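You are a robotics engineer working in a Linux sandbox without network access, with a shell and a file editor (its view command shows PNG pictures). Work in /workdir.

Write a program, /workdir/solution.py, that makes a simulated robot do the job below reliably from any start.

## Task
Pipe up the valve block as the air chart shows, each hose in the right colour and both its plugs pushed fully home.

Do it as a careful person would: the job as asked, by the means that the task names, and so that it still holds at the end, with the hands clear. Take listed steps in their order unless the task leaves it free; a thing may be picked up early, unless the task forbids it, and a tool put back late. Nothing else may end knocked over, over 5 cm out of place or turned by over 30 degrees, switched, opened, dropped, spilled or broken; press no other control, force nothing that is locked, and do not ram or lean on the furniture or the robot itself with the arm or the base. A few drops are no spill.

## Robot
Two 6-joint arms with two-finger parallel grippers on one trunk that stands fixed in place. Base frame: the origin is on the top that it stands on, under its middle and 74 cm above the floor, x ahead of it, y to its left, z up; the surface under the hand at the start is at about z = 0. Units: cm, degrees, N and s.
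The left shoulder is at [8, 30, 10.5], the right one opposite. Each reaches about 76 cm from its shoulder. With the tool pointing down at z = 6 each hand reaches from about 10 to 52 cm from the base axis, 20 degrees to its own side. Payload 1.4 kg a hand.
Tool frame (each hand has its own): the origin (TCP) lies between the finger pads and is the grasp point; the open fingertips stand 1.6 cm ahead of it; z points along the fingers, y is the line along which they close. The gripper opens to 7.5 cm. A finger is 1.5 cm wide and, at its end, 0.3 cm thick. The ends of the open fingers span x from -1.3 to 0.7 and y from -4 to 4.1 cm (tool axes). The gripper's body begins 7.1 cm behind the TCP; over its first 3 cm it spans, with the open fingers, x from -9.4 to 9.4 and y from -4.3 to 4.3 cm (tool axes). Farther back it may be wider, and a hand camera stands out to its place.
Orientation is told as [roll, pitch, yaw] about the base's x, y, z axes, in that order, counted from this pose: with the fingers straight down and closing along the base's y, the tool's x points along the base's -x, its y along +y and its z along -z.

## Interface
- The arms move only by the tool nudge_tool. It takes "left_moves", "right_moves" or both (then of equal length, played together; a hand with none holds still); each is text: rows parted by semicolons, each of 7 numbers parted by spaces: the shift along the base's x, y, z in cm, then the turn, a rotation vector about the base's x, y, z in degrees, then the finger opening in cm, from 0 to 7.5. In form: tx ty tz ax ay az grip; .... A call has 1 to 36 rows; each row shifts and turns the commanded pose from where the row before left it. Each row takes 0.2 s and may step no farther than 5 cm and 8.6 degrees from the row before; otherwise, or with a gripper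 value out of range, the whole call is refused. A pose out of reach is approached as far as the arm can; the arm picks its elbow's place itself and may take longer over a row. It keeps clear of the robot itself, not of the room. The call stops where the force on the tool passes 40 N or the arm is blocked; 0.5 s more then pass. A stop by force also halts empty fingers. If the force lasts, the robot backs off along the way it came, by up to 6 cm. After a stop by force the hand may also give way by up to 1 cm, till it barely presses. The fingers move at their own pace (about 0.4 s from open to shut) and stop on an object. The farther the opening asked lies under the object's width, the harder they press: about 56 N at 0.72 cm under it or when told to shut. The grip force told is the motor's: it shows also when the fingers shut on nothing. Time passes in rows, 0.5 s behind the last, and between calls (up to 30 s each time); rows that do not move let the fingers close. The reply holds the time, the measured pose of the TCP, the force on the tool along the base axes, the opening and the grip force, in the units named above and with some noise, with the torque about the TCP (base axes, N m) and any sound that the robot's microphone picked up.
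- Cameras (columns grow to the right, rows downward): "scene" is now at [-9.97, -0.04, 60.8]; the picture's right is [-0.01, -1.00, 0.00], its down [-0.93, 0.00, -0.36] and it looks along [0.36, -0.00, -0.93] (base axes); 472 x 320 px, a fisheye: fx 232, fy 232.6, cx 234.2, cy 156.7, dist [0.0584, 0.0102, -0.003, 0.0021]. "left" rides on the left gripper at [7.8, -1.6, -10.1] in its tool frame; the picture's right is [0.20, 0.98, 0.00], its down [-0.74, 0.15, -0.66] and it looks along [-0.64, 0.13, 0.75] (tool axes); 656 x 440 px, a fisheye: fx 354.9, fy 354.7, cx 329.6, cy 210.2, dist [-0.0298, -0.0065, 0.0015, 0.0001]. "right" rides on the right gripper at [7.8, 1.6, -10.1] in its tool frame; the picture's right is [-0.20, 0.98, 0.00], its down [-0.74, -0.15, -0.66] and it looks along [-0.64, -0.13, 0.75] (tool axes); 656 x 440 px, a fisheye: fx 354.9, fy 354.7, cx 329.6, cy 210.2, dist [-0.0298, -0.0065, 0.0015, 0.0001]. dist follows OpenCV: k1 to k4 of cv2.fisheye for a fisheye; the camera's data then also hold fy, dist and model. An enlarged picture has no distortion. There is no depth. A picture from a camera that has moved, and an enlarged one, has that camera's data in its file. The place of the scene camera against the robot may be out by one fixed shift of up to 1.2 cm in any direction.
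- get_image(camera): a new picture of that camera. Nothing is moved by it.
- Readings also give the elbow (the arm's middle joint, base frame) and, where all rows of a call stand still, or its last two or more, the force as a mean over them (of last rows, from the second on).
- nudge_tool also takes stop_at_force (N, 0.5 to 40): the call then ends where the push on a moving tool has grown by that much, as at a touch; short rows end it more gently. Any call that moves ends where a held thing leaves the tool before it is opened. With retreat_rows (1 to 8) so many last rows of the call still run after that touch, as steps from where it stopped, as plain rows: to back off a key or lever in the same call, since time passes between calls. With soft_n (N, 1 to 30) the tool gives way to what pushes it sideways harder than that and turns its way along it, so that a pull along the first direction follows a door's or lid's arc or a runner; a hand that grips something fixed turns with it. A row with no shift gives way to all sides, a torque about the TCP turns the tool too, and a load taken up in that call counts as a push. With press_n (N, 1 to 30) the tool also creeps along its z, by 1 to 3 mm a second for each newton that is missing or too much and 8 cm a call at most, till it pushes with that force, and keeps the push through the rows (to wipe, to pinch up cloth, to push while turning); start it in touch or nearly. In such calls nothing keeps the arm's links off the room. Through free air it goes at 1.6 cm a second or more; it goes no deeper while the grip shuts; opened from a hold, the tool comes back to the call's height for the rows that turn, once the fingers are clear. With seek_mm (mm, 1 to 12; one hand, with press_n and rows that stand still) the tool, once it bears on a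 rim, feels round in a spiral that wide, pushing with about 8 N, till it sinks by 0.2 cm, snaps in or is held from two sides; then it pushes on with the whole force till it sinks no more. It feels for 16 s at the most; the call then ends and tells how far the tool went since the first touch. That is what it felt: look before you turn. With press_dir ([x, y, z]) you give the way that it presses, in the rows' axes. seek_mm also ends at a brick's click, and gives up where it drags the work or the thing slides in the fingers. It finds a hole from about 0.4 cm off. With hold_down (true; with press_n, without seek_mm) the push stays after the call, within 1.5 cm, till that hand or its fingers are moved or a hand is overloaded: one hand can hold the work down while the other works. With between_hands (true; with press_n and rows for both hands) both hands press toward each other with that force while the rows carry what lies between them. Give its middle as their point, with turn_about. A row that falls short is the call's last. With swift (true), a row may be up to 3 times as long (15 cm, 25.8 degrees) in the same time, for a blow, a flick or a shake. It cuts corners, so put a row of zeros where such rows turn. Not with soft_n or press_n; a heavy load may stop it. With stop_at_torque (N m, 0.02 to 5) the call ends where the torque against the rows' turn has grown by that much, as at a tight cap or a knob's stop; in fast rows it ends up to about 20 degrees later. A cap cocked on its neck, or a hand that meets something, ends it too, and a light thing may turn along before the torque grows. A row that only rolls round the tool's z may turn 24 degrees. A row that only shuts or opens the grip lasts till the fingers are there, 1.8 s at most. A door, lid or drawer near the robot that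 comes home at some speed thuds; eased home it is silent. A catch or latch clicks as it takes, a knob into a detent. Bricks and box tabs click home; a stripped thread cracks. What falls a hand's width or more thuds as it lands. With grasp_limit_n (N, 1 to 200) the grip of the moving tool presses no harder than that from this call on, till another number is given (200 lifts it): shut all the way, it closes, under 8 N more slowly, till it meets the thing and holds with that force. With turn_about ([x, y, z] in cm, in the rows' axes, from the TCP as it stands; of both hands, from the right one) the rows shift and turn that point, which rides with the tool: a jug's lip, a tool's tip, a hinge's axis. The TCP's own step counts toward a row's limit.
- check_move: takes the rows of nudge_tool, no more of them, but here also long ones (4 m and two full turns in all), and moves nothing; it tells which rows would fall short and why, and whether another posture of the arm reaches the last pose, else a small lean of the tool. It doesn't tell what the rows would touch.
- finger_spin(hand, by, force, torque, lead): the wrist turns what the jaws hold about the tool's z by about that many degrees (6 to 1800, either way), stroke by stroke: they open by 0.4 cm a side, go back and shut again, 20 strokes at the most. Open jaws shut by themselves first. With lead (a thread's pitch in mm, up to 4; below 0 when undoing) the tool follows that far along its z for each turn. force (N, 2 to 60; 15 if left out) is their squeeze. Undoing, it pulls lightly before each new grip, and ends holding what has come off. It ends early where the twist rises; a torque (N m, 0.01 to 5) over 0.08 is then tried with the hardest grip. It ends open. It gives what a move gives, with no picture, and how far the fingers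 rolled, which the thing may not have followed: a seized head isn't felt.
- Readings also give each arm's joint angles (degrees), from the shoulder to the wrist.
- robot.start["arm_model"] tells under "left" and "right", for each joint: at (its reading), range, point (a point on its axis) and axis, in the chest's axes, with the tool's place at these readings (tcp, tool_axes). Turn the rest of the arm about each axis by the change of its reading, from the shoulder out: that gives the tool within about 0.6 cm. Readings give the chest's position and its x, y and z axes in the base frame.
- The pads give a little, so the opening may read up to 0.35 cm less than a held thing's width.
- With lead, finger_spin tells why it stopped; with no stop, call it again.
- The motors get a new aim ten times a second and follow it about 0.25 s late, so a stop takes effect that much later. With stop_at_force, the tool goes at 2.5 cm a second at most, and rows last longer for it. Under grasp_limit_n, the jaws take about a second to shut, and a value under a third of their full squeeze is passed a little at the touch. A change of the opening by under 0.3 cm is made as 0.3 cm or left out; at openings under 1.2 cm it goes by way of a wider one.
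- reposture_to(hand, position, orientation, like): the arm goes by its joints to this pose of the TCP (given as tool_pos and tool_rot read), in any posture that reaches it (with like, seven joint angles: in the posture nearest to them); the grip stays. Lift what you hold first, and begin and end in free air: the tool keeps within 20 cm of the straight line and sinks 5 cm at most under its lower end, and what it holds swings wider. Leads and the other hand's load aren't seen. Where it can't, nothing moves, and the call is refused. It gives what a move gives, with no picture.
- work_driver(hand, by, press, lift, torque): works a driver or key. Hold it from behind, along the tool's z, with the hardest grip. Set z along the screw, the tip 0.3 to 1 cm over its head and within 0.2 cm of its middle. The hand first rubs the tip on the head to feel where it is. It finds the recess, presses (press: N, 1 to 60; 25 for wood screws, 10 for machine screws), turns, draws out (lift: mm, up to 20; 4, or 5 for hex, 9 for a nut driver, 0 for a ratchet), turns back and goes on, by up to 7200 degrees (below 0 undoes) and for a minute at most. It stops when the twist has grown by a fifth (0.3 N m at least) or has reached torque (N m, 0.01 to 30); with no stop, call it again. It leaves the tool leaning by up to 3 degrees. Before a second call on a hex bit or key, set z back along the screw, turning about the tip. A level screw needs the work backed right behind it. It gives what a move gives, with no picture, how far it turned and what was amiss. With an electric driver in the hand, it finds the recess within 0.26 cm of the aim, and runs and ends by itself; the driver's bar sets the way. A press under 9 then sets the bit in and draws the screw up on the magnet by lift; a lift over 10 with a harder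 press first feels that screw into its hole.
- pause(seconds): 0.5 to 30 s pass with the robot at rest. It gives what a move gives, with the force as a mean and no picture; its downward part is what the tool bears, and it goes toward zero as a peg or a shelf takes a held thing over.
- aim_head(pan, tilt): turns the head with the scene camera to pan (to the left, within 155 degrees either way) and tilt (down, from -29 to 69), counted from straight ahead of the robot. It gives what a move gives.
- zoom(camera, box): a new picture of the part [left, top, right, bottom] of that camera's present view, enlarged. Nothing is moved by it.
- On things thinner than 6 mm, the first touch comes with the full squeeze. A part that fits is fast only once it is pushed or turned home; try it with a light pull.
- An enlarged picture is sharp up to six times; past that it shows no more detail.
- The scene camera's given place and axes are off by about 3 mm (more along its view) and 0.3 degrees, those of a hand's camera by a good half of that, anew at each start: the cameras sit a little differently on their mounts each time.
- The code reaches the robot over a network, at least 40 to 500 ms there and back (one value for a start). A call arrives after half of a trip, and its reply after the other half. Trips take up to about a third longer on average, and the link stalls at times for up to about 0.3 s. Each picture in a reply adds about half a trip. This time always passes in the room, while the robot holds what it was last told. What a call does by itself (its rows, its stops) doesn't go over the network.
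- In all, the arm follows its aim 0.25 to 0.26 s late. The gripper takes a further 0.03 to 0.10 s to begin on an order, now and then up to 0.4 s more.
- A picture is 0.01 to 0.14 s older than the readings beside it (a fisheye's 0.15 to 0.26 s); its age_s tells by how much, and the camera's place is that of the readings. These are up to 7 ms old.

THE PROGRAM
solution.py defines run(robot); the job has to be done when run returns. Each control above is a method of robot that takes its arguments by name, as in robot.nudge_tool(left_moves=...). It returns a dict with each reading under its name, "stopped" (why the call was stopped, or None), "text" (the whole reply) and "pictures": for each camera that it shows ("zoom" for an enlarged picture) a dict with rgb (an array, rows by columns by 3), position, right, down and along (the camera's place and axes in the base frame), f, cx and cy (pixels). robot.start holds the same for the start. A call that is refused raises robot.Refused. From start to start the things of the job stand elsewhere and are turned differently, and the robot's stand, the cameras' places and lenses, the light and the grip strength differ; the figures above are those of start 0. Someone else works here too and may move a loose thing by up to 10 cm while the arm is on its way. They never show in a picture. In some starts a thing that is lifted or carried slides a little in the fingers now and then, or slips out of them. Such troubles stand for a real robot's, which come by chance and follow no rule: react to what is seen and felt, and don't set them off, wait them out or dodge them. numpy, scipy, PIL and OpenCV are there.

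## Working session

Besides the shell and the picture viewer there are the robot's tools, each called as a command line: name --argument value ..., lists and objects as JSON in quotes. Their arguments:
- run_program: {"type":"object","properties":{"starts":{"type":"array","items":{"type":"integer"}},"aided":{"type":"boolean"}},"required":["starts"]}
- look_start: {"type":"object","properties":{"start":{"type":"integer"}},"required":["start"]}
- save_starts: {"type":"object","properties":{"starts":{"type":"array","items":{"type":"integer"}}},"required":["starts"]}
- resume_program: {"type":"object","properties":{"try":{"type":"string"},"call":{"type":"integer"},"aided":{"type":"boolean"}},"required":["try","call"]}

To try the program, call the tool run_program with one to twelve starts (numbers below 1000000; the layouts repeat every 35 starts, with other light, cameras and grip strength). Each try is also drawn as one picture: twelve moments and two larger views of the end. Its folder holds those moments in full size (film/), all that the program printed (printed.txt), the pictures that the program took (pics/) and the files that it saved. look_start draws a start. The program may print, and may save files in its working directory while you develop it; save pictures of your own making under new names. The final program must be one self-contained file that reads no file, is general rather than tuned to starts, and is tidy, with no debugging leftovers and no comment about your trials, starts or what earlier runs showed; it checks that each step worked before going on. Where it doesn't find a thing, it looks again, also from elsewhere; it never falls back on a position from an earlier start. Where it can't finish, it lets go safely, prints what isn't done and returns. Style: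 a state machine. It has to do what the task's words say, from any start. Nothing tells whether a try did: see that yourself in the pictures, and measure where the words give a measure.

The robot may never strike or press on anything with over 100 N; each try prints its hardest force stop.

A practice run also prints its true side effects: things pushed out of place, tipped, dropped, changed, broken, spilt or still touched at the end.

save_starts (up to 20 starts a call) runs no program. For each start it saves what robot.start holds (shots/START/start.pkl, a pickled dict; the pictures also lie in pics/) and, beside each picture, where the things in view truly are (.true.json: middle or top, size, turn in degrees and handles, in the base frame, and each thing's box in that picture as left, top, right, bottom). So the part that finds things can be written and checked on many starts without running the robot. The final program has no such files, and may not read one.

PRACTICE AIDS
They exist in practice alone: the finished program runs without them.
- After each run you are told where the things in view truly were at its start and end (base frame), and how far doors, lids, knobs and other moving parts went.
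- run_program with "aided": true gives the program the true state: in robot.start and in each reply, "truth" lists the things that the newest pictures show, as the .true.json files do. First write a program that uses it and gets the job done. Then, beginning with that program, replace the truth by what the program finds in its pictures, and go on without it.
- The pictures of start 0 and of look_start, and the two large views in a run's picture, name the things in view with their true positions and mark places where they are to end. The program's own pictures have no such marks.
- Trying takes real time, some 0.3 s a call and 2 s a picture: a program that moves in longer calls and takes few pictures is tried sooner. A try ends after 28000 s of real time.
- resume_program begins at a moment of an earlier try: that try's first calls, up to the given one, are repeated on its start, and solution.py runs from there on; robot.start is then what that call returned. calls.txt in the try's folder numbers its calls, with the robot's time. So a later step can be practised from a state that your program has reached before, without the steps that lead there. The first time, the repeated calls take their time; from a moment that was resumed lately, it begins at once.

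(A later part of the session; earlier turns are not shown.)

```bash
cd /workdir/dev; cat src/p4*.py src/p5*.py
```

```text
# ---------------------------------------------------------------- hoses on the table

MAP_STEP, MAP_Z = 0.1, 0.6
DARK = len(COLOURS)
TRACE_STEP = 0.6
SAG_LENGTH = 13.0


def disc(radius):
    return cv2.getStructuringElement(cv2.MORPH_ELLIPSE, (2 * round(radius / MAP_STEP) + 1,) * 2)


class TableMap:
    """Pictures laid flat on the table, as one layer for each hose colour and one for dark bodies."""

    def __init__(self, pictures, centre, half_x, half_y):
        self.eye = pictures[0].pose.pos
        self.points = sheet(np.array([*centre[:2], MAP_Z]), LEFT, AHEAD, half_y, half_x, MAP_STEP)
        rgb = blur(mosaic(pictures, self.points), 0.8)
        grey = brightness(rgb)
        light = grey / (cv2.medianBlur(np.clip(grey, 0, 255).astype(np.uint8), 61) + 1.0)
        plain = ramp(np.ptp(rgb, axis=-1) / (rgb.max(axis=-1) + 12), 0.35, 0.15)
        blue = ramp((rgb[..., 2] - rgb[..., 0]) / (rgb[..., 2] + 12), 0.2, 0.45)
        ridge = cv2.morphologyEx(np.log(grey + 10), cv2.MORPH_TOPHAT, disc(0.7))
        self.totes = cv2.morphologyEx((blur(blue, 1.5) > 0.3).astype(np.uint8), cv2.MORPH_OPEN, disc(1.5))
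        self.layers = np.dstack([blue, hose_orange(rgb), ramp(ridge, 0.08, 0.25) * ramp(light, 1.06, 1.22) * plain,
                                 ramp(light, 0.8, 0.55) * plain]).astype(np.float32)
        self.unseen = (grey < 1).astype(np.uint8)
        self.layers[cv2.dilate(self.totes | self.unseen, disc(0.4)) > 0] = 0.0
        self.unclaimed = np.pad(self.layers[1:-1, 1:-1], ((1, 1), (1, 1), (0, 0)))

    def cells(self, points):
        return (points - self.points[0, 0])[..., 1::-1] / MAP_STEP

    def blank(self, balls):
        """Wipes out what the robot covers; each ball is a middle and a radius."""
        for middle, radius in balls:
            radius *= self.eye[2] / (self.eye[2] - middle[2]) / MAP_STEP
            for layers in (self.layers, self.unclaimed):
                cv2.circle(layers, self.cells(self.flat(middle)).astype(int).tolist(), int(radius), (0, 0, 0, 0), -1)

    def claim_jig(self, jig):
        """Takes the blocks and the bright edge of their plate out of the search for hoses."""
        x, y, _ = np.moveaxis(jig.local(self.points), -1, 0)
        self.unclaimed[(np.abs(y + 2.0) < 40.0) & (x > 2.0)] = 0.0
        self.unclaimed[(np.abs(y + 2.0) < 40.0) & (np.abs(x + 0.2) < 0.3), COLOURS.index("white")] = 0.0

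    def claim(self, hose):
        """Takes a finished hose out of the search for the others."""
        line = cv2.polylines(np.zeros_like(self.totes), [np.int32(self.cells(self.flat(hose.path)))], False, 1, 7)
        self.unclaimed[line > 0, COLOURS.index(hose.colour)] = 0.0

    def at(self, points, layers=None):
        return lookup(self.layers if layers is None else layers, self.cells(points))

    def flat(self, points):
        """Where points above the table show in the map."""
        return self.eye + (points - self.eye) * (self.eye[2] - MAP_Z) / (self.eye[2] - points[..., 2:])

    def raised(self, points, heights):
        return self.eye + (points - self.eye) * (self.eye[2] - heights[:, None]) / (self.eye[2] - MAP_Z)

    def offset_of(self, near, reach):
        """How far things in a smaller map seem moved against this one, and how well they agree."""
        half_x, half_y = np.array(near.layers.shape[:2]) // 2 * MAP_STEP + reach
        around = self.at(sheet(near.points.mean(axis=(0, 1)), LEFT, AHEAD, half_y, half_x, MAP_STEP))
        weights = np.array([1, 1, 1, 0.6], np.float32)
        scores = cv2.matchTemplate(blur(around * weights, 3.5) + 0.004, blur(near.layers * weights, 3.5),
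                                   cv2.TM_CCORR_NORMED, mask=1 - cv2.dilate(near.unseen, disc(1.0)))
        distances = np.linalg.norm(sheet(np.zeros(3), LEFT, AHEAD, reach, reach, MAP_STEP), axis=-1)
        place, score = best_match(np.nan_to_num(scores, posinf=0.0) - 0.004 * distances**2)
        shift = reach - place * MAP_STEP
        return shift[0] * LEFT + shift[1] * AHEAD, score


def find_loose_plugs(table, jig):
    """All that looks like a plug: a dark body with a collar and a hose of one colour behind it."""
    places = table.points[::2, ::2][blur(table.layers[..., DARK], 3.0)[::2, ::2] > 0.35]
    places = places[(jig.local(places)[:, 0] < 1.0) | (np.abs(jig.local(places)[:, 1] + 2.0) > 40.0)]
    if not len(places):
        return []
    axes = heading(np.arange(0.0, 360.0, 7.5))

    def sample(axis, backs, sides, layers=None):
        offsets = (2.8 - np.array(backs))[:, None, None] * axis + np.array(sides)[:, None] * np.cross(UP, axis)
        return table.at(places[:, None, None] + offsets, layers)

    scores = []
    for axis in axes:
        body = sample(axis, (1.8, 2.3, 2.8, 3.3, 3.8), (-0.45, 0, 0.45))
        body = (body[..., DARK] + 0.4 * body[..., :DARK].max(axis=-1)).mean(axis=(1, 2))
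        beside = sample(axis, (1.0, 2.0, 2.8, 3.6), (-1.25, 1.25))[..., DARK].mean(axis=(1, 2))
        collar = sample(axis, (4.35,), (-0.4, 0, 0.4), table.unclaimed)[..., :DARK].mean(axis=(1, 2))
        hose = sample(axis, (5.0, 5.6, 6.2, 6.8), (-0.15, 0.15), table.unclaimed)[..., :DARK].max(axis=2).mean(axis=1)
        scores.append((body * (1 - 0.6 * beside))[:, None] * np.sqrt(collar * hose))
    scores, plugs = np.array(scores), []
    while scores.max() > 0.3:
        turn, place, colour = np.unravel_index(scores.argmax(), scores.shape)
        middle = places[place] + (2.8 - PLUG_LENGTH / 2) * axes[turn]
        plugs.append(Plug(COLOURS[colour], np.append(middle[:2], BODY_R), axes[turn], scores.max()))
        distance = np.linalg.norm(places - places[place], axis=1)
        scores[np.ix_(axes @ axes[turn] > 0.7, distance < 1.3, [colour])] = 0.0
        scores[:, distance < 2.6] *= 1.0 - 0.5 * plugs[-1].score
    return plugs


class Trace:
    """A beam search along all ways that a hose may take from one of its plugs."""

    def __init__(self, table, plug):
        self.table, self.plug = table, plug
        self.own = blur(table.unclaimed[..., COLOURS.index(plug.colour)], 1.0) / 0.9
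        self.evidence = np.clip(np.maximum(self.own, 0.45 * table.layers.max(axis=-1)), 0, 1)
        self.stages = []
        points, angles = table.flat(plug.at(PLUG_LENGTH))[None], np.array([bearing(-plug.axis)])
        costs, turns = np.zeros(1), np.arange(-24.0, 24.1, 6.0)
        for _ in range(round((HOSE_LENGTH[plug.colour] + 9.0) / TRACE_STEP)):
            parents = np.repeat(np.arange(len(costs)), len(turns))
            angles = (angles[:, None] + turns).ravel()
            steps = TRACE_STEP * heading(angles)
            points = points[parents] + steps
            seen = (table.at(points, self.evidence) + table.at(points - steps / 2, self.evidence)) / 2
            costs = (costs[:, None] + (turns / 17.0) ** 2).ravel() + 1.5 * (1 - seen)
            order = np.argsort(costs)
            cells = np.rint(np.column_stack([points[order, :2] / 0.25, angles[order] / 6.0])) @ [1e7, 1e4, 1.0]
            keep = order[np.sort(np.unique(cells, return_index=True)[1])[:900]]
            points, angles, costs = points[keep], angles[keep], costs[keep]
            self.stages.append((points, angles, costs, parents[keep]))

    def path(self, stage, index):
        points = []
        for stage_points, _, _, parents in self.stages[stage::-1]:
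            points.append(stage_points[index])
            index = parents[index]
        return np.array(points[::-1])

    def lifted(self, path, other):
        """The path in space: a hose sags from a fitting down to the table."""
        along = TRACE_STEP * np.arange(1, len(path) + 1)
        heights = np.full(len(path), MAP_Z)
        for plug, distance in ((self.plug, along), (other, along[::-1])):
            if plug is not None and plug.port is not None:
                heights = np.maximum(heights, PORT_Z * np.cos(np.pi / 2 * np.minimum(distance / (SAG_LENGTH + 3.0), 1)))
        return self.table.raised(path, heights)

    def to(self, other):
        """The cost and the path of the best way to another plug."""
        end, angle = self.table.flat(other.at(PLUG_LENGTH)), bearing(other.axis)
        length = HOSE_LENGTH[other.colour] + 1.5 * sum(plug.port is not None for plug in (self.plug, other))
        totals = [costs + np.minimum(np.linalg.norm(points - end, axis=1) / 0.5, 20.0) ** 2
                  + (wrap(angles - angle) / 20.0) ** 2 + (((stage + 1) * TRACE_STEP - length) / 1.5) ** 2
                  for stage, (points, angles, costs, _) in enumerate(self.stages)]
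        stage = int(np.argmin([total.min() for total in totals]))
        return totals[stage].min(), self.lifted(self.path(stage, totals[stage].argmin()), other)

    def open_ended(self):
        """The hose as far as it can be seen."""
        path = self.path(round(HOSE_LENGTH[self.plug.colour] / TRACE_STEP), 0)
        gain = np.cumsum(np.minimum(self.table.at(path, self.own), 1.0) - 0.5)
        path = self.lifted(path[:max(gain.argmax(), 4) + 1], None)
        axis = heading(bearing(path[-1] - path[-4]))
        return Hose([self.plug, Plug(self.plug.colour, path[-1] + axis * PLUG_LENGTH / 2, axis)], path)


@dataclass
class Hose:
    """A hose from its first plug to its second. A plug that is hidden has no score.
    The verdict is 1 if the two surely belong together, -1 if surely not, else 0."""
    plugs: list
    path: np.ndarray
    verdict: int = 0

    @property
    def colour(self):
        return self.plugs[0].colour

    def loose(self):
        return [plug for plug in self.plugs if plug.port is None]

    def path_from(self, plug):
        return self.path if plug is self.plugs[0] else self.path[::-1]

    def same_as(self, other):
        return all(any(plug.same_as(twin) for twin in other.plugs) for plug in self.plugs)


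def gaps(points, others):
    """How far each point is from the nearest of the others, as seen from above."""
    return np.linalg.norm(points[:, None, :2] - others[:, :2], axis=-1).min(axis=1)


def folded(first, second):
    """The cost and the path of a hose whose two visible parts meet in a sharp fold."""
    gap = np.linalg.norm(first.path[:, None, :2] - second.path[:, :2], axis=-1)
    length = TRACE_STEP * np.indices(gap.shape).sum(axis=0) + gap
    shared = np.cumsum(np.cumsum(gap < 0.5, axis=0), axis=1)
    costs = 48.0 + 3.0 * gap + 2.0 * shared + ((length + 2.0 - HOSE_LENGTH[first.colour]) / 2.5) ** 2
    i, j = np.unravel_index(costs.argmin(), costs.shape)
    return costs[i, j], np.vstack([first.path[:i + 1], second.path[j::-1]])


def groupings(items, count):
    """All ways to pick up to `count` pairs or single ones from a list."""
    if not items or not count:
        return [[]]
    first, rest = items[0], items[1:]
    ways = groupings(rest, count)
    for second in rest + [None]:
        ways += [[(first, second)] + way for way in groupings([item for item in rest if item != second], count - 1)]
    return ways


def find_hoses(table, plugs, count, earlier):
    """Joins the plugs of one colour into `count` hoses. Where plugs have not moved, the verdicts
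    of the `earlier` look count too. Returns the hoses and all that were considered."""
    traces = [Trace(table, plug) for plug in plugs]
    hoses = {(i, None): trace.open_ended() for i, trace in enumerate(traces)}
    costs = {pair: 70.0 - len(hose.path) * TRACE_STEP / 2 for pair, hose in hoses.items()}
    for i, j in itertools.combinations(range(len(plugs)), 2):
        costs[i, j], path = min(traces[i].to(plugs[j]), folded(hoses[i, None], hoses[j, None]), key=itemgetter(0))
        hoses[i, j] = Hose([plugs[i], plugs[j]], path)
        costs[i, j] -= 8.0 * max((old.verdict for old in earlier if old.same_as(hoses[i, j])), default=0)

    def cost(way):
        used = {index for pair in way for index in pair}
        unused = sum(200.0 if plug.port is not None else 25.0 * plug.score
                     for i, plug in enumerate(plugs) if i not in used)
        shared = sum((gaps(hoses[a].path, hoses[b].path) < 0.4).sum() for a, b in itertools.combinations(way, 2))
        return sum(costs[pair] for pair in way) + 66.0 * (count - len(way)) + unused + 0.8 * max(shared - 5, 0)

    ways = sorted(((cost(way), way) for way in groupings(list(range(len(plugs))), count)), key=itemgetter(0))
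    for pair, hose in hoses.items():
        lead = min(total for total, way in ways if pair not in way) - min(total for total, way in ways if pair in way)
        hose.verdict = int(np.sign(lead)) if abs(lead) > 6.0 else 0
    find_hoses.debug = [(round(float(total), 1), way) for total, way in ways[:3]], costs  # DEV
    return [hoses[pair] for pair in ways[0][1]], list(hoses.values())


def map_hoses(table, jig, lines, seated, earlier):
    """All hoses: first those with both plugs in their fittings, then the rest, colour by colour."""
    hoses, in_port = [], {plug.port: plug for plug in seated}
    table.claim_jig(jig)
    for line in lines:
        if all(port in in_port for port in line.ports):
            first, second = (in_port.pop(port) for port in line.ports)
            hoses.append(Hose([first, second], Trace(table, first).to(second)[1]))
            table.claim(hoses[-1])
    loose = [plug for plug in find_loose_plugs(table, jig)
             if all(np.linalg.norm(plug.middle - table.flat(seat.middle)) > 2.5 for seat in seated)]
    for colour in COLOURS:
        count = sum(line.colour == colour for line in lines) - sum(hose.colour == colour for hose in hoses)
        plugs = [plug for plug in [*in_port.values(), *loose] if plug.colour == colour][:2 * count + 2]
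        if count:
            found, earlier[colour] = find_hoses(table, plugs, count, earlier[colour])
            hoses += found
    return hoses


# ---------------------------------------------------------------- planning

GRIP_BACK = 3.35
PAD = np.array([0.0, 0.0, 1.1])
FINGER_END = np.array([0.3, 0.0, 1.6])
OPENING = 2.8
STANDOFF = 3.5
LIFT = 7.0
LEAST_MARGIN = 3.0
STIFF_LENGTH = 8.5
BEND_R = 9.0
GRIP_STYLES = [(turn, roll) for turn in (0, -15, 15) for roll in (0, -14, 14)]
HOSE_STYLES = [(turn, *tilt) for turn in (0, 180) for tilt in ((8, 0), (22, 0), (36, 0), (8, -21), (8, 21))]
LOOKOUTS = [np.array([x, y, z]) for x, y, z in (
    (0, 0, 5.0), (-2, 0, 5.0), (0, 0, 7.0), (2, 0, 5.0), (0, -2.5, 6.0), (0, 2.5, 6.0), (-4, 0, 5.0), (-3, 0, 7.0),
    (0, 0, 9.0), (0, 0, 3.5), (-2.5, 0, 3.5))]
JIG_BOXES = [([-0.3, -41.0, -5.0], [30.0, 37.0, -3.7]), ([0.0, -37.0, -5.0], [30.0, 36.0, 4.6]),
             ([1.5, -41.0, -5.0], [30.0, 37.0, 6.9]), ([2.8, -41.0, -5.0], [30.0, 37.0, 8.6]),
             ([17.0, -26.0, -5.0], [30.0, 26.0, 35.0])]
ROBOT_COLUMNS = np.array([(0.0, 0.0, 5.3, 60.0)] + [
    (base[0], base[1] + aside, 3.7, top)
    for base in ARM_BASE.values() for aside, top in ((0, 16.0), (-6.5, 2.0), (6.5, 2.0))])


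def hand_points(side):
    """The outline of the gripper with its camera and wrist, in the tool's frame."""
    fingers = [np.linspace([tip, sign * (OPENING / 2 + 0.3), 1.6], [root, sign * (OPENING / 2 + 2.0), -5.3], 6)
< truncated lines 288-357 >
...ghs), 0.0), axis=-1)
        columns = np.maximum(np.linalg.norm(points[..., :2] - ROBOT_COLUMNS[:, :2], axis=-1) - ROBOT_COLUMNS[:, 2],
                             points[..., 2] - ROBOT_COLUMNS[:, 3])
        slack = 0.2 + 0.07 * np.linalg.norm(HAND[side], axis=1)
        own = min((columns.min(axis=1) - slack).min(), np.linalg.norm((pose.pos - ARM_BASE[side])[:2]) - 14.3)
        return min((boxes.min(axis=1) - slack).min(), 3.0 * own)

    def awkwardness(self, side, pose):
        """From 0 for an easy pose to about 5 for a tight one; infinite if it cannot be taken."""
        clearance = self.clearance(side, pose)
        margin = min(joint_margin(side, pose), joint_margin(side, pose.shifted(4.0 * UP))) if clearance > 0 else 0.0
        if margin < LEAST_MARGIN:
            return np.inf
        return 2.0 * ramp(margin, 18.0, LEAST_MARGIN) + 2.5 * ramp(clearance, 1.5, 0.0)

    def passable(self, side, path, room, floor):
        return all(pose.pos[2] > floor and self.clearance(side, pose) > room and joint_margin(side, pose) > 1.5
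                   for pose in path)

    def way_in(self, side, grip):
        """Poses that lead from the turning pose to a lookout over `grip`, or None."""
        for offset in LOOKOUTS:
            lookout = grip.shifted(offset)
            if not self.passable(side, [lookout], 1.8, 0.0):
                continue
            for rise, radius in itertools.product((4.0, 2.0, 0.0), (24.0, 30.0, 19.0)):
                above = lookout.shifted(rise * UP)
                turning = turning_pose(side, above, radius)
                path = [turning] + swung(side, turning, above) + [lookout]
                if self.passable(side, path, 1.6, lookout.pos[2] - 0.5):
                    return path
        return None

    def way_out(self, side, start):
        """Poses that lead from `start` up to a turning pose."""
        lifted = start.shifted(2.0 * UP)
        way = self.way_in(side, start)
        if way is None:
            top = lifted if joint_margin(side, lifted) > 1.5 else start
            return [top] + swung(side, top, turning_pose(side, top))
        return [start.toward(way[-1], 0.2).toward(lifted, 0.7)] + way[::-1]

    def way_across(self, side, start, goal):
        """Poses that lift something from `start`, carry it over and lower it to `goal`, or None."""
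        for height, back in itertools.product((LIFT + 1.5, LIFT - 0.5), (0.0, 3.0, 6.0)):
            first, last = (Pose(np.append(pose.pos[:2], height), pose.rot) for pose in (start, goal))
            via = first.shifted(-back * AHEAD)
            for across in (straight(via, last), swung(side, via, last)):
                if self.passable(side, [first, via], 0.0, 0.0) and self.passable(side, across[1:], 0.7, 6.0):
                    return [first, via] + across + [goal]
        return None


@dataclass
class Move:
    """One trip of a hand: it fits a plug, pushes home a half-fitted one, or only shifts a hose."""
    kind: str
    cost: float
    side: str
    plug: Plug
    grip: Pose
    goal: Pose = None
    port: int = None
    style: tuple = (0.0, 0.0)
    laid: Plug = None
    way_in: list = None
    way_across: list = None


class History:
    """The moves so far, so that what did not work is not simply tried again."""

    def __init__(self):
        self.failed, self.shifts = [], []
        self.moves = self.fruitless = 0

    def setback(self, kind, side, place, port=None):
        """The cost of trying again what has failed before at this place or fitting."""
        return sum((2.0 + 2.5 * (move.side == side)) * (np.linalg.norm(move.grip.pos - place) < 3.0)
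                   + (port is not None and (move.side, move.port) == (side, port))
                   for move in self.failed if move.kind == kind)

    def staleness(self, plug, laid):
        """The cost of sending a plug the same way again from the same place."""
        return sum(5.0 * ramp(np.linalg.norm(move.laid.middle - laid.middle), 10.0, 3.0) for move in self.shifts
                   if move.plug.colour == plug.colour and np.linalg.norm(move.plug.middle - plug.middle) < 4.0)


def elbow_room(clutter, points):
    """The free space round some points; what hangs above the table takes more of it."""
    return (gaps(clutter, points) - 0.4 * (clutter[:, 2] - MAP_Z)).min()


def body_of(plug):
    return plug.at(np.array([[1.6], [2.6], [3.6], [4.4]]))


def crowding(clutter, plug):
    return 9.0 * ramp(elbow_room(clutter, body_of(plug)), 2.1, 0.9)


def loop_of(jig, line):
    """Roughly where the hose of a line will lie once it is fitted."""
    first, last = PORT_Y[list(line.ports)]
    depth = np.sqrt(max(2 * (HOSE_LENGTH[line.colour] / np.pi) ** 2 - (first - last) ** 2 / 4, 25.0))
    angles = np.linspace(0.0, np.pi, 60)
    return jig.place(np.column_stack([HOME_DEPTH - PLUG_LENGTH - depth * np.sin(angles),
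                                      last + (first - last) * np.cos(angles / 2) ** 2,
                                      (MAP_Z - PORT_Z) * np.sin(angles)]))


def tied_plug(seat, bend, slack):
    """Where the free plug lies if a hose leaves its fitting, bends by an angle and runs straight on."""
    length, out, arc = HOSE_LENGTH[seat.colour], bearing(-seat.axis), np.radians(abs(bend))
    corner = seat.at(PLUG_LENGTH + 0.1 * length) + 2 * BEND_R * np.sin(arc / 2) * heading(out + bend / 2)
    middle = corner + (0.9 * length + 1.5 - BEND_R * arc - slack) * heading(out + bend)
    return Plug(seat.colour, np.append(middle[:2], BODY_R), heading(out + bend))


def layings(plug, other):
    """Ways to lay down one plug of a hose, each with where it may spring to and a cost of its own."""
    if other.port is not None:
        for bend, slack in itertools.product(range(-110, 111, 5), (0.0, 4.0, 8.0)):
            yield tied_plug(other, bend, slack), tied_plug(other, 0.94 * bend, 0.4 * slack), 0.25 * slack
        return
    for x, y, extra in itertools.product(np.arange(12.0, 29.0, 3.0), np.arange(-24.0, 25.0, 4.0), (0, -25, 25)):
        middle = np.array([x, plug.middle[1] + y, BODY_R])
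        before, after = plug.middle - other.middle, middle - other.middle
        laid = Plug(plug.colour, middle, heading(bearing(plug.axis) + bearing(after) - bearing(before) + extra))
        sprung = Plug(plug.colour, middle + 0.35 * (before - after), unit(2 * laid.axis + plug.axis))
        yield laid, sprung, 0.1 * max(np.linalg.norm(before) - np.linalg.norm(after), 0.0) + abs(extra) / 30.0


class Planner:
    """Chooses the next move: one hose at a time, and first those that others would cover."""

    def __init__(self, room, lines, hoses, history):
        self.room, self.lines, self.hoses, self.history = room, lines, hoses, history
        self.port_costs = {(side, port): room.awkwardness(side, port_grip(room.jig, port, -STANDOFF))
                           + ramp(joint_margin(side, port_grip(room.jig, port, HOME_DEPTH)), 25.0, 10.0) * 3.0
                           for side in SIDES for port in range(len(PORT_Y))}

    def next_move(self):
        """An easy fit if there is one, else a shift that makes it easy, else any fit."""
        shift_cost, options = 5.5 + self.history.fruitless, collections.defaultdict(list)
        for hose, plug, port, bias in self.wanted():
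            fits = list(self.fits(hose, plug, port))
            easy = [move for move in fits if move.cost < shift_cost]
            options[bias + min((move.cost for move in easy), default=0.0)].append(easy)
            options[bias + shift_cost].append(self.shifts(hose, plug, port))
            options[bias + shift_cost + 20.0].append(fits)
        moves = (self.first_passable(itertools.chain(*options[rank])) for rank in sorted(options))
        return next(filter(None, moves), None)

    def first_passable(self, moves):
        for move in sorted(moves, key=lambda move: move.cost)[:40]:
            move.way_across = move.way_across or self.room.way_across(move.side, move.grip, move.goal)
            move.way_in = move.way_across and self.room.way_in(move.side, move.grip)
            if move.way_in:
                return move
        return None

    def wanted(self):
        """The plugs that may be fitted next: each with its hose, its fitting and a bias."""
        taken = {plug.port for hose in self.hoses for plug in hose.plugs}
        begun = {hose.colour for hose in self.hoses if len(hose.loose()) == 1}
        for hose, line in itertools.product(self.hoses, self.lines):
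            ports = [port for port in line.ports if port not in taken]
            if line.colour != hose.colour or len(ports) != len(hose.loose()):
                continue
            if len(ports) == 1 and any(plug.port in line.ports for plug in hose.plugs):
                yield hose, hose.loose()[0], ports[0], 5.0 * self.history.fruitless - 40.0
            elif len(ports) == 2 and hose.colour not in begun:
                loop = loop_of(self.room.jig, line)
                buried = sum(ramp(elbow_room(loop, body_of(plug)), 3.2, 1.0)
                             * np.interp(self.room.jig.local(plug.middle)[0], (-9.0, -5.0), (1.0, 3.0))
                             for other in self.hoses if other is not hose for plug in other.loose())
                bias = 3.0 * buried + 2.5 * ramp(hose.path[:, 0].mean(), 34.0, 14.0)
                for plug, port in zip(sorted(hose.plugs, key=lambda plug: -plug.middle[1]), ports):
                    yield hose, plug, port, bias

    def clutter(self, hose, plug=None):
        """Points of all that lies about, but for a hose, or for a plug and the hose just behind it."""
        points = [other.path for other in self.hoses if other is not hose] + [
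            other.at(np.arange(0.0, PLUG_LENGTH, 0.5)[:, None])
            for each in self.hoses for other in each.plugs if other is not plug]
        return np.vstack(points + ([hose.path_from(plug)[14:]] if plug else []))

    def fits(self, hose, plug, port):
        """Moves that fit a plug; none if it is hidden, or if it might be the end of another hose."""
        open_lines = (sum(line.colour == hose.colour for line in self.lines)
                      - sum(other.colour == hose.colour and not other.loose() for other in self.hoses))
        if not plug.score or (len(hose.loose()) == 1 and open_lines > 1 and hose.verdict < 1):
            return
        common = crowding(self.clutter(hose, plug), plug) + 0.01 * abs(PORT_Y[port]) + 2.0 * ramp(plug.score, 0.7, 0.3)
        for side, style in itertools.product(SIDES, GRIP_STYLES):
            grip = plug_grip(plug, *style)
            cost = (common + np.abs(style).sum() / 15.0 + self.history.setback("fit", side, grip.pos, port)
                    + self.room.awkwardness(side, grip) + self.port_costs[side, port])
            if np.isfinite(cost):
                yield Move("fit", cost, side, plug, grip, port_grip(self.room.jig, port, -STANDOFF), port, style)

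    def push_for(self, plug):
        grip, standoff = plug_grip(plug), port_grip(self.room.jig, plug.port, -STANDOFF)
        costs = {side: self.port_costs[side, plug.port] + self.history.setback("push", side, grip.pos) for side in SIDES}
        return self.first_passable(Move("push", cost, side, plug, grip, port=plug.port, way_across=[standoff])
                                   for side, cost in costs.items() if np.isfinite(cost))

    def resting_places(self, hose, plug, port):
        """Places where a plug would be easy to take, or else nearer to its fitting; each with its cost.
        The longer nothing is fitted, the more the choice varies."""
        whims, clutter = np.random.default_rng(self.history.moves), self.clutter(hose, plug)
        for laid, sprung, cost in layings(plug, next(other for other in hose.plugs if other is not plug)):
            distance = np.linalg.norm(laid.middle - plug.middle)
            if distance < 4.0 or min(laid.middle[0], sprung.middle[0]) < 6.0:
                continue
            outcomes = [sprung] + [laid.moved(ORIGIN.shifted(slip * AHEAD)) for slip in (-1.5, 1.5)]
            eases = [np.minimum([self.room.awkwardness(side, plug_grip(each)) for each in outcomes],
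                                (8.0, np.inf, np.inf)).mean() + self.port_costs[side, port] for side in SIDES]
            cost += min(*eases, 7.0 + 0.2 * np.linalg.norm(self.room.jig.local(laid.middle) - port_point(port)))
            cost += np.mean([crowding(clutter, each) for each in [laid] + outcomes]) + 0.06 * distance
            cost += self.history.staleness(plug, laid) + whims.uniform(0.0, np.clip(self.history.fruitless - 2, 0, 4))
            yield cost, laid

    def lays(self, places, back, style):
        """Goals that steer a plug to its places. Far back, the hose is too limp to do that well."""
        for cost, laid in places:
            goal = hose_grip(laid.at(PLUG_LENGTH + back), laid.axis, *style)
            yield cost + 0.6 * max(back - STIFF_LENGTH, 0.0), laid, goal

    def drags(self, plug, grip):
        """Goals that only draw a plug along behind the hand."""
        for length, veer in itertools.product((10.0, 6.0), (0.0, -40.0, 40.0)):
            pull = ORIGIN.shifted(length * heading(bearing(grip.pos - plug.middle) + veer))
            laid, goal = plug.moved(pull), pull @ grip
            cost = 13.0 - length / 2 + abs(veer) / 40.0 + 0.2 * abs(goal.pos[0] - 22.0)
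            yield cost + self.history.staleness(plug, laid), laid, goal

    def shifts(self, hose, plug, port):
        """Moves that take a hose behind its plug and lay the plug somewhere else."""
        path, clutter = hose.path_from(plug), self.clutter(hose)
        places = sorted(self.resting_places(hose, plug, port), key=itemgetter(0))
        for index, side, style in itertools.product(range(4, min(len(path) - 2, 44), 2), SIDES, HOSE_STYLES):
            rest = (len(path) - index) * TRACE_STEP
            back = max((index + 1) * TRACE_STEP, HOSE_LENGTH[plug.colour] - rest)
            grip = hose_grip(path[index], path[index - 2] - path[index + 2], *style)
            common = (self.room.awkwardness(side, grip) + self.history.setback("shift", side, grip.pos) + 0.25 * back
                      + style[1] / 30.0 + abs(style[2]) / 10.0 + 9.0 * ramp(elbow_room(clutter, path[[index]]), 2.4, 1.0))
            if path[index, 2] > 1.5 or not np.isfinite(common):
                continue
            tether = rest - 2.5 if len(hose.loose()) == 1 else np.inf
            ways = heapq.merge(self.lays(places, back, style), sorted(self.drags(plug, grip), key=itemgetter(0)),
                               key=itemgetter(0))
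            moves = (Move("shift", common + cost, side, plug, grip, goal.shifted(0.9 * UP), laid=laid)
                     for cost, laid, goal in ways
                     if np.linalg.norm(goal.pos - path[-1]) < tether and self.room.awkwardness(side, goal) < 3.0)
            yield from itertools.islice(moves, 2)
```

```bash
cd /workdir/dev; cat src/p6*.py
```

```text
# ---------------------------------------------------------------- the robot

HARDEST_PUSH = 30.0


class Snag(Exception):
    """A step did not work out; the job backs off and plans again."""


class Rig:
    """The robot's controls in terms of poses."""

    def __init__(self, robot):
        self.robot = robot
        self.take(robot.start)
        self.grip = {side: 7.5 for side in SIDES}
        self.lens = {name: Picture(data) for name, data in robot.start["pictures"].items()}
        self.mount = {side: self.pose[side].inverse() @ self.lens[side].pose for side in SIDES}
        self.head_aim, self.head_shift = None, np.zeros(3)

    def take(self, reading):
        self.reading = reading
        self.pose = {side: Pose(np.array(reading[side + "_tool_pos"], float), Rotation.from_euler(
            "xyz", reading[side + "_tool_rot"], degrees=True).as_matrix() @ TOOL_DOWN) for side in SIDES}

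    def width(self, side):
        return self.reading[side + "_grip_width"]

    def outline(self):
        """Balls that fill the lower parts of both arms."""
        balls = []
        for side, base in ARM_BASE.items():
            shoulder = base + SHOULDER[1] * UP
            balls += [(middle, 3.6) for middle in np.linspace(base, shoulder, 6)]
            balls += [(middle, 2.9) for middle in np.linspace(shoulder, self.reading[side + "_elbow"], 14)]
        return balls

    def aim_head(self, pan, tilt):
        if self.head_aim == (pan, tilt):
            return
        self.head_aim = (pan, tilt)
        self.robot.aim_head(pan=pan, tilt=tilt)
        self.take(self.robot.pause(seconds=0.5))
        self.lens["scene"] = Picture(self.robot.get_image(camera="scene")["pictures"]["scene"])

    def hand_picture(self, side, around=None):
        """A picture from a hand camera, enlarged on points in the tool's frame if given."""
        if around is None:
            picture = self.lens[side] = Picture(self.robot.get_image(camera=side)["pictures"][side])
        else:
            picture = self.zoom(side, self.lens[side].pixels(around, self.mount[side]))
        self.pose[side] = picture.pose @ self.mount[side].inverse()
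        return picture

    def head_picture(self, around):
        picture = self.zoom("scene", self.lens["scene"].pixels(around - self.head_shift))
        picture.pose = picture.pose.shifted(self.head_shift)
        return picture

    def zoom(self, camera, pixels):
        lens = self.lens[camera]
        pixels = pixels.reshape(-1, 2)
        low = np.clip(pixels.min(axis=0), 0, lens.size - 20)
        high = np.clip(pixels.max(axis=0), low + 16, lens.size - 1)
        reply = self.robot.zoom(camera=camera, box=[int(v) for v in (*low, *high)])
        return Picture(reply["pictures"]["zoom"], lens.gains)

    @staticmethod
    def steps(last, path, stride):
        """Rows of shift and turn that lead from a pose through a list of others."""
        rows = []
        for pose in path:
            shift, turn = pose.pos - last.pos, spin_of(pose.rot @ last.rot.T)
            count = int(np.ceil(max(np.linalg.norm(shift) / stride, np.linalg.norm(turn) / 8.0, 0.5)))
            rows += [np.concatenate([shift, turn]) / count] * count
            last = pose
        return rows

    def play(self, rows, **options):
        """Plays rows for one or both hands; returns why the robot stopped, if it did."""
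        length = max(len(r) for r in rows.values())
        for first in range(0, length, 36):
            for side, moves in rows.items():
                moves = (moves + [np.zeros(6)] * length)[first:min(first + 36, length)]
                options[side + "_moves"] = "; ".join(
                    " ".join(f"{v:.3f}" for v in (*move, self.grip[side])) for move in moves)
            self.take(self.robot.nudge_tool(**options))
            if self.reading["stopped"] or "out of reach" in self.reading["text"]:
                return self.reading["stopped"] or "a pose is out of reach"
        return None

    def follow(self, paths, stride=4.0, rest=1, **options):
        """Leads hands through lists of poses; raises Snag if the move is cut short."""
        rows = {side: self.steps(self.pose[side], path, stride) + [np.zeros(6)] * rest for side, path in paths.items()}
        stopped = self.play(rows, **options)
        if stopped:
            raise Snag(stopped)
        for side, path in paths.items():
            error = path[-1].inverse() @ self.pose[side]
            if np.linalg.norm(error.pos) > 2.5 or np.linalg.norm(spin_of(error.rot)) > 8.0:
                raise Snag("the hand did not arrive")

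    def feel(self, side, path, stride):
        """Leads a hand slowly through a list of poses until it touches something."""
        self.play({side: self.steps(self.pose[side], path, stride)}, stop_at_force=5)

    def set_grip(self, side, opening):
        self.grip[side] = opening
        self.play({side: [np.zeros(6)] * 2})


class Thrust:
    """A straight push or pull on the held plug that allows for the give of the joints."""

    def __init__(self, rig, side, tip, direction):
        self.rig, self.side, self.tip, self.direction = rig, side, tip, direction
        self.start = self.aim = rig.pose[side]
        self.force = 0.0
        self.snapped = False

    def travel(self):
        return (self.rig.pose[self.side].place(self.tip) - self.start.place(self.tip)) @ self.direction

    def bear(self, force, lead):
        """Asks for `force`, a little ahead of where the tip is; False if it must not be raised further."""
        rig, side = self.rig, self.side
        pose = self.start.shifted((self.travel() + lead) * self.direction)
        aim = strained(side, pose, pose.place(self.tip), force * self.direction)
        stopped = rig.play({side: rig.steps(self.aim, [aim], 0.6) + [np.zeros(6)] * 2})
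        self.snapped |= "snap" in rig.reading["text"]
        note("   bear", force, "travel", self.travel())  # DEV
        felt = -np.dot(rig.reading[side + "_contact_force"], self.direction)
        lost = stopped or (force > 13.0 and felt < 4.0)
        self.aim, self.force = (rig.pose[side], 0.0) if lost else (aim, force)
        return not lost and felt < HARDEST_PUSH

    def rise(self, *forces):
        """Bears with each force in turn, until a snap is heard."""
        return all(self.bear(force, 0.1) for force in forces if not self.snapped)

    def relax(self):
        if self.force:
            self.bear(0.0, -0.015 * self.force)
```

```bash
cd /workdir/dev; cat src/p7*.py
```

```text
# ---------------------------------------------------------------- the job

HEAD_AIMS = [(0, 52), (10, 58), (-10, 58), (0, 46)]
TABLE_TILES = [(20.0, 62.0), (-22.0, 22.0), (-58.0, -20.0)]
JAW_VIEW = sheet(PAD, AHEAD, LEFT, 2.6, 2.6, 2.6)
JAW_SHAPES = [[(x, sign * y, z) for x, z, outer in ((0.6, 1.6, 1.7), (0.6, -4.6, 3.8), (-9.4, -5.3, 3.8))
               for y in (1.5, outer)] for sign in (-1, 1)] + [
    list(itertools.product((-0.4, -9.4), (-4.3, 4.3), (-5.7, -8.0)))]
INSPECTION = np.array([-STANDOFF, 0.0, -1.15])
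PROBES = [(0.0, 0.11), (0.0, 0.11), (0.0, -0.04), (0.0, 0.11), (0.0, 0.28), (0.15, 0.11)]
MOST_MOVES = 60
MOST_SNAGS = 6


def box_round(point, half):
    return point + np.array(list(itertools.product((-half, half), (-half, half), (-half / 2, half / 2))))


def nominal_hold(colour):
    """A well-taken plug in the tool's frame."""
    return plug_in_port(ORIGIN, 0, colour, 0.0).moved(port_grip(ORIGIN, 0, 0.0).inverse())


@dataclass
class Trip:
    """What is known during one move, from leaving the parking place to coming back."""
    move: Move
    pickup: Pose = None
    held: Plug = None
    drift: Pose = None
    misses: int = 0
    snags: int = 0


class Job:
    """The state machine. Each state does its step, checks it and returns the next state."""

    def __init__(self, robot):
        self.rig = Rig(robot)
        self.jig = self.lines = self.face_marks = self.chart_marks = self.head_aim = None
        self.table = self.room = self.trip = None
        self.hoses, self.seated, self.free, self.home = [], [], set(), {}
        self.earlier = {colour: [] for colour in COLOURS}
        self.history = History()

    def run(self):
        state = self.unfold
        while state is not None:
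            note("STATE", state.__name__)  # DEV
            self.rig.robot.tag = state.__name__  # DEV
            try:
                state = state()
            except Exception as snag:
                note("SNAG", snag, "" if isinstance(snag, Snag) else "BUG " + __import__("traceback").format_exc())  # DEV
                state = self.after_snag(snag)

    @property
    def side(self):
        return self.trip.move.side

    @property
    def hand(self):
        return self.rig.pose[self.side]

    def go(self, path, **options):
        self.rig.follow({self.side: path}, **options)

    # Looking and planning.

    def unfold(self):
        self.rig.follow({side: way_to_park(side, self.rig.pose[side]) for side in SIDES})
        return self.locate if self.head_aim is None else self.look_again

    def table_pictures(self):
        return [self.rig.head_picture(np.array([[x, y, 0.0] for x in (5.0, 44.0) for y in span]))
                for span in TABLE_TILES]

    def face_pictures(self, jig):
        return [self.rig.head_picture(jig.place([[0.0, y + dy, z] for dy in (-11.5, 11.5) for z in (-2.0, 5.0)]))
                for y in (21.0, 0.0, -26.0)]

    def locate(self):
        rig = self.rig
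        for aim in HEAD_AIMS:
            rig.aim_head(*aim)
            rough = find_jig_roughly(self.table_pictures())
            if rough is None:
                continue
            faces = self.face_pictures(rough)
            jig = refine_jig(faces, rough)
            if jig is None:
                continue
            chart = rig.head_picture(jig.place([CHART_FOOT + y * LEFT - height * CHART_DOWN
                                                for y in (-24.0, 24.0) for height in (-2.0, 31.0)]))
            self.lines = read_chart(chart, faces, jig)
            if self.lines:
                self.face_marks, self.chart_marks = face_landmarks(faces, jig), chart_landmarks(chart, jig)
                rig.head_shift = (PORT_Z - jig.pos[2]) * UP
                self.jig = jig.shifted(rig.head_shift)
                note("jig", self.jig.pos, bearing(jig.rot[:, 0]), rig.head_shift, self.lines)  # DEV
                self.head_aim = aim
                return self.survey
        return self.give_up("the valve block or its chart could not be made out")

    def check_fittings(self):
        """Finds the plugs that sit in fittings. `home` holds the least depth at which each counts as home."""
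        self.rig.aim_head(*self.head_aim)
        faces = self.face_pictures(self.jig)
        self.seated = []
        in_use = {port: line.colour for line in self.lines for port in line.ports if port not in self.free}
        for port, colour in in_use.items():
            picture = best_view(faces, self.jig.place(port_point(port)))
            depth = seated_depth(picture, self.jig, port, colour)
            note("port", port, depth, "bore", find_bore(picture, self.jig.inverse() @ picture.pose, port, 0.2)[1], "collar", seated_depth.debug, self.home.get(port, "-"))  # DEV
            if find_bore(picture, self.jig.inverse() @ picture.pose, port, 0.2)[1] > 0.55:
                self.free.add(port)
                self.home.pop(port, None)
            elif depth is not None:
                self.seated.append(plug_in_port(self.jig, port, colour, min(depth, HOME_DEPTH)))
                least = self.home.pop(port, np.inf)
                if depth >= least:
                    self.home[port] = max(least, depth - 0.11)
            elif port in self.home:
                self.seated.append(plug_in_port(self.jig, port, colour, HOME_DEPTH))
        return self.survey if self.undone() else self.finish

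    def undone(self):
        return [line for line in self.lines if any(port not in self.home for port in line.ports)]

    def survey(self):
        self.table = TableMap(self.table_pictures(), np.array([22.0, 2.0]), 23.0, 64.0)
        self.table.blank(self.rig.outline())
        self.hoses = map_hoses(self.table, self.jig, self.lines, self.seated, self.earlier)
        self.room = Room(self.jig, self.table, [plug.port for plug in self.seated])
        note_survey(self)  # DEV
        return self.plan

    def plan(self):
        self.history.moves += 1
        if self.history.moves > MOST_MOVES:
            return self.give_up("too many moves have failed")
        planner = Planner(self.room, self.lines, self.hoses, self.history)
        pushes = (planner.push_for(plug) for plug in self.seated if plug.port not in self.home)
        move = next(filter(None, pushes), None) or planner.next_move()
        self.history.fruitless += 1
        if move is None:
            return self.look_again
        note("MOVE", move.kind, move.cost, move.side, move.plug.colour, move.plug.middle, bearing(move.plug.axis), "port", move.port, move.style, "grip", move.grip.pos, tool_angles(move.grip.rot), "goal", move.goal and move.goal.pos, "laid", move.laid and move.laid.middle)  # DEV
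        self.trip = Trip(move)
        return self.approach

    def look_again(self):
        self.rig.aim_head(*HEAD_AIMS[self.history.moves % len(HEAD_AIMS)])
        return self.survey

    # Taking a plug or a hose.

    def approach(self):
        move = self.trip.move
        self.rig.grip[self.side] = OPENING
        self.go(joined(self.side, [self.hand, parking_poses(self.side)[0], move.way_in[0]]) + move.way_in[1:])
        return {"fit": self.take_plug, "shift": self.take_hose, "push": self.regrip}[move.kind]

    def table_offset(self, point):
        """How far from its place in the map the hand camera sees what lies round a point."""
        picture = self.rig.hand_picture(self.side)
        for shape in JAW_SHAPES:
            cv2.fillConvexPoly(picture.rgb, cv2.convexHull(np.int32(picture.pixels(self.hand.place(shape)))), 0)
        near = TableMap([picture], point, 7.0, 7.0)
        note("offset", *self.table.offset_of(near, 3.5))  # DEV
        return self.table.offset_of(near, 3.5)

    def sight(self, guess, reach):
        picture = self.rig.hand_picture(self.side, self.hand.local(box_round(guess.middle, 4.0)))
        plug = sight_loose_plug(picture, guess, reach)
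        note("sight", plug.middle, bearing(plug.axis), plug.axis[2], plug.score, "moved", plug.middle - guess.middle)  # DEV
        return plug

    def take_plug(self):
        move = self.trip.move
        offset, _ = self.table_offset(move.plug.at(PLUG_LENGTH))
        plug = self.sight(move.plug.moved(ORIGIN.shifted(offset)), 2.4)
        eye = self.rig.lens[self.side].pose.pos
        alike = [other for hose in self.hoses if hose.colour == plug.colour for other in hose.loose() if other.score]
        if max(alike, key=lambda other: unit(other.middle + offset - eye) @ unit(plug.middle - eye)) is not move.plug:
            raise Snag("another plug lies where this one should")
        if plug.score < 0.4 or np.linalg.norm(plug.middle - move.plug.middle) > 4.5:
            raise Snag("the plug is not where it was")
        for height in (2.2, 0.7, 0.7):
            hover = plug_grip(plug, *move.style).shifted(height * UP)
            if height < 1.0 and np.linalg.norm(hover.pos - self.hand.pos) < 0.25:
                break
            self.go([hover], stride=1.0, stop_at_force=10)
            closer = self.sight(plug, 1.0)
            if closer.score < 0.25:
                raise Snag("the plug has gone out of sight")
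            plug = closer if closer.score > 0.4 else plug
        self.rig.set_grip(self.side, 2.0)
        self.rig.feel(self.side, [plug_grip(plug, *move.style)], 0.15)
        note("at grip", self.hand.local(plug.at(GRIP_BACK)) - PAD)  # DEV
        self.rig.set_grip(self.side, 0.0)
        self.trip.pickup, self.trip.held = self.hand, nominal_hold(plug.colour)
        self.check_width()
        return self.carry

    def check_width(self):
        if not 0.95 < self.rig.width(self.side) < 1.55:
            raise Snag("the fingers do not hold a plug's body")

    def take_hose(self):
        """Straddles the hose and closes in two steps, each with the fingertips on the table."""
        move = self.trip.move
        offset, agreement = self.table_offset(move.grip.pos)
        if agreement < 0.48:
            raise Snag("the hose is not where it was")
        along = heading(tool_angles(move.grip.rot)[0])
        offset -= 0.5 * (offset @ along) * along
        self.go([move.grip.shifted(offset + 2.8 * UP)], stride=1.5)
        for opening in (1.3, 0.0):
            self.rig.feel(self.side, [move.grip.shifted(offset - 1.0 * UP)], 0.25)
            self.rig.set_grip(self.side, opening)
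        self.trip.pickup = self.hand
        if not 0.08 < self.rig.width(self.side) < 1.55:
            raise Snag("the fingers have missed the hose")
        return self.shift

    def shift(self):
        *path, goal = self.trip.move.way_across
        self.history.shifts.append(self.trip.move)
        self.lay_down(path, goal.shifted(self.trip.pickup.pos - self.trip.move.grip.pos))
        return self.release

    def lay_down(self, path, goal):
        self.go(path + [goal.shifted(1.5 * UP)], stride=2.0, stop_at_force=12)
        self.rig.feel(self.side, [goal], 0.25)

    # Fitting a plug.

    def carry(self):
        self.go(self.trip.move.way_across, stride=2.0, stop_at_force=12)
        return self.inspect

    def inspect(self):
        """Measures how the plug sits in the fingers, against the plain wall under the fitting."""
        trip = self.trip
        self.check_width()
        self.steer(self.locate_hand(), self.lined_up(INSPECTION))
        picture = self.rig.hand_picture(self.side, JAW_VIEW)
        seen = sight_held_plug(picture, trip.held.moved(self.hand), self.hand.rot[:, 1], 5.0)
        held = seen.moved(self.hand.inverse())
        pitch, seat = turn_onto(nominal_hold(held.colour).axis, held.axis)[1], held.at(GRIP_BACK) - PAD
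        note("held", seat, "along", seat @ held.axis, "pitch", pitch, held.score, collar_colour(picture, seen))  # DEV
        if held.score < 0.25 or collar_colour(picture, seen) != held.colour:
            raise Snag("the plug in the fingers is not the one that was meant")
        if not -9.0 < pitch < 11.0 or np.linalg.norm(seat) > 1.1 or seat @ held.axis < -0.8:
            raise Snag("the plug sits badly in the fingers")
        trip.held = held
        return self.align

    def locate_hand(self):
        """The hand's true pose in the jig's frame."""
        trip = self.trip
        picture = self.rig.hand_picture(self.side)
        known = [trip.drift @ picture.pose] if trip.drift else []
        for guesses in (known, camera_guesses(picture, self.jig.inverse() @ picture.pose, self.face_marks)):
            fits = [fit_camera(picture, guess, self.face_marks, self.chart_marks) for guess in guesses]
            camera, support = max(fits, key=itemgetter(1), default=(None, 0))
            note("   support", [fit[1] for fit in fits])  # DEV
            if support >= 8:
                trip.drift = camera @ picture.pose.inverse()
                return trip.drift @ self.hand
        raise Snag("the hand camera cannot make out the fittings")

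    def steer(self, tool, want, gain=1.0):
        """Moves the hand from its true pose in the jig's frame toward another."""
        want = tool.toward(want, gain)
        turn = self.jig.rot @ want.rot @ tool.rot.T @ self.jig.rot.T
        self.go([Pose(self.hand.pos + self.jig.rot @ (want.pos - tool.pos), turn @ self.hand.rot)], stride=0.6, rest=2)

    def tip_offset(self, tool):
        offset = tool.place(self.trip.held.at(0.0)) - port_point(self.trip.move.port)
        note("   tip", offset, "tilt", turn_onto(AHEAD, tool.rot @ self.trip.held.axis), "tool", tool_angles(tool.rot))  # DEV
        return offset

    def lined_up(self, tip):
        """The hand's pose that holds the plug square to its fitting with its tip at a given offset.
        The less the plug stands out, the more the fingers must lean to clear the block."""
        held, level = self.trip.held, tool_axes(0.0)
        lean = tool_angles(spin(turn_onto(level @ held.axis, AHEAD)) @ level)[1]
        overhang = (held.at(GRIP_BACK) - PAD) @ held.axis
        rot = tool_axes(0.0, max(lean, np.interp(overhang, (-0.7, 0.0), (LEAN, LEAN - 6.0))))
        return Pose(port_point(self.trip.move.port) + tip - rot @ held.at(0.0), rot)

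    def align(self):
        target = np.array([0.0, *PROBES[self.trip.misses]])
        tool = self.locate_hand()
        self.tip_offset(tool)  # DEV
        for gap, gain in [(2.0, 1.0), (1.0, 1.0), (0.5, 0.9)] + [(0.25, 0.7)] * 6:
            self.steer(tool, self.lined_up(target - gap * AHEAD), gain)
            tool = self.locate_hand()
            error = self.tip_offset(tool) - target
            if gap < 0.6 and error[0] > -0.55 and np.linalg.norm(error[1:]) < 0.09:
                break
        if np.linalg.norm(error[1:]) > 0.4 or error[0] < -1.0:
            raise Snag("the plug cannot be lined up with its fitting")
        return self.push

    def push(self):
        """Pushes ever harder until the plug snaps home, or turns out to have missed the bore."""
        trip = self.trip
        self.free.discard(trip.move.port)
        thrust = Thrust(self.rig, self.side, trip.held.at(0.0), self.jig.rot[:, 0])
        try:
            if self.depth() < 0.0:
                thrust.bear(0.0, 0.2 - self.depth())
            firm = thrust.rise(3.0, 6.0, 9.0, 11.5)
            if firm and self.seen_depth() > 0.25:
                firm = thrust.rise(14.0, 16.0, 18.0, 20.0)
                if firm and not thrust.snapped and 0.7 < self.seen_depth() < 1.45:
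                    firm = thrust.rise(22.0, 24.0, 26.0)
            if firm and thrust.snapped:
                thrust.bear(thrust.force + 1.0, 0.0)
        finally:
            thrust.relax()
        depth = self.seen_depth()
        note("RESULT", thrust.snapped, depth)  # DEV
        if depth > (1.1 if thrust.snapped else 1.35):
            self.home[trip.move.port] = 1.49 if trip.move.kind == "fit" else 1.3
            trip.move.plug.port = trip.move.port
            self.history.fruitless = 0
            dev_tug(self)  # DEV
            return self.release
        trip.misses += 3 if depth > 0.7 else 1
        if trip.misses >= len(PROBES):
            raise Snag("the plug does not go home")
        self.back_out()
        return self.inspect

    def seen_depth(self):
        return self.tip_offset(self.locate_hand())[0]

    def depth(self):
        return (self.trip.drift @ self.hand).place(self.trip.held.at(0.0))[0]

    def back_out(self):
        """Draws the held plug straight back from its fitting."""
        if self.depth() > 0.3:
            thrust = Thrust(self.rig, self.side, self.trip.held.at(0.0), -self.jig.rot[:, 0])
            for force in (2.0, 4.0, 6.0, 8.0, 10.0, 12.0):
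                if self.depth() > 0.0:
                    thrust.bear(force, 0.3)
            thrust.relax()
        self.go([self.hand.shifted(-max(STANDOFF + self.depth(), 0.0) * self.jig.rot[:, 0])], stride=0.7)

    def regrip(self):
        """Takes hold of a plug that sits in its fitting but is not home."""
        trip = self.trip
        plug = trip.move.plug.moved(self.jig.inverse())
        want = plug_grip(plug).shifted(-0.1 * AHEAD)
        for back in (3.0, 1.2, 0.0, 0.0):
            self.steer(self.locate_hand(), want.shifted(-back * want.rot[:, 2]))
        self.rig.set_grip(self.side, 0.0)
        trip.held = plug.moved(self.locate_hand().inverse())
        trip.pickup = port_grip(self.jig, trip.move.port, -STANDOFF).shifted((BODY_R + 0.3 - PORT_Z) * UP)
        self.check_width()
        return self.push

    def release(self):
        self.rig.set_grip(self.side, OPENING)
        if self.trip.drift:
            self.rig.play({self.side: self.rig.steps(self.hand, [self.hand.shifted(-3.0 * self.hand.rot[:, 2])], 1.0)})
        return self.withdraw

    def withdraw(self):
        path = self.room.way_out(self.side, self.hand)
        self.go(path + joined(self.side, [path[-1]] + parking_poses(self.side)))
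        self.trip = None
        return self.check_fittings

    # Mishaps and endings.

    def after_snag(self, snag):
        trip = self.trip
        if trip is None:
            self.history.moves += 5
            return self.give_up(snag) if self.history.moves > MOST_MOVES else self.unfold
        trip.snags += 1
        if trip.snags == 1:
            self.history.failed.append(trip.move)
        if trip.snags > MOST_SNAGS:
            return self.give_up(snag)
        holding = trip.pickup and self.rig.grip[self.side] == 0.0 and self.rig.width(self.side) > 0.08
        if holding and trip.snags < 3:
            return self.put_back if trip.snags == 1 else self.put_down
        return self.release

    def put_back(self):
        """Lays what the hand holds down where it was taken, by the way that it came."""
        trip = self.trip
        if trip.drift:
            self.back_out()
        way = [trip.pickup] + trip.move.way_across
        nearest = int(np.argmin([np.linalg.norm(pose.pos - self.hand.pos) for pose in way]))
        if np.linalg.norm(self.hand.pos - trip.pickup.pos) > 1.5:
            self.lay_down(way[1:nearest][::-1], trip.pickup.shifted(0.2 * UP))
        return self.release

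    def put_down(self):
        """Lowers what the hand holds where it is."""
        self.rig.feel(self.side, [self.hand.shifted((self.trip.pickup.pos - self.hand.pos) * UP)], 0.4)
        return self.release

    def finish(self):
        print("All hoses are fitted.")

    def give_up(self, reason):
        missing = ", ".join(f"{line.colour} hose" for line in self.undone()) if self.lines else "all hoses"
        print(f"Stopping, as {reason}. Not done: {missing}.")
        return self.let_go

    def let_go(self):
        for side in SIDES:
            if self.rig.grip[side] == 0.0:
                self.rig.set_grip(side, OPENING)


def run(robot):
    robot = Rec(robot)  # DEV
    try:  # DEV
        Job(robot).run()  # DEV
    finally:  # DEV
        robot.save()  # DEV
    return  # DEV
    Job(robot).run()
```

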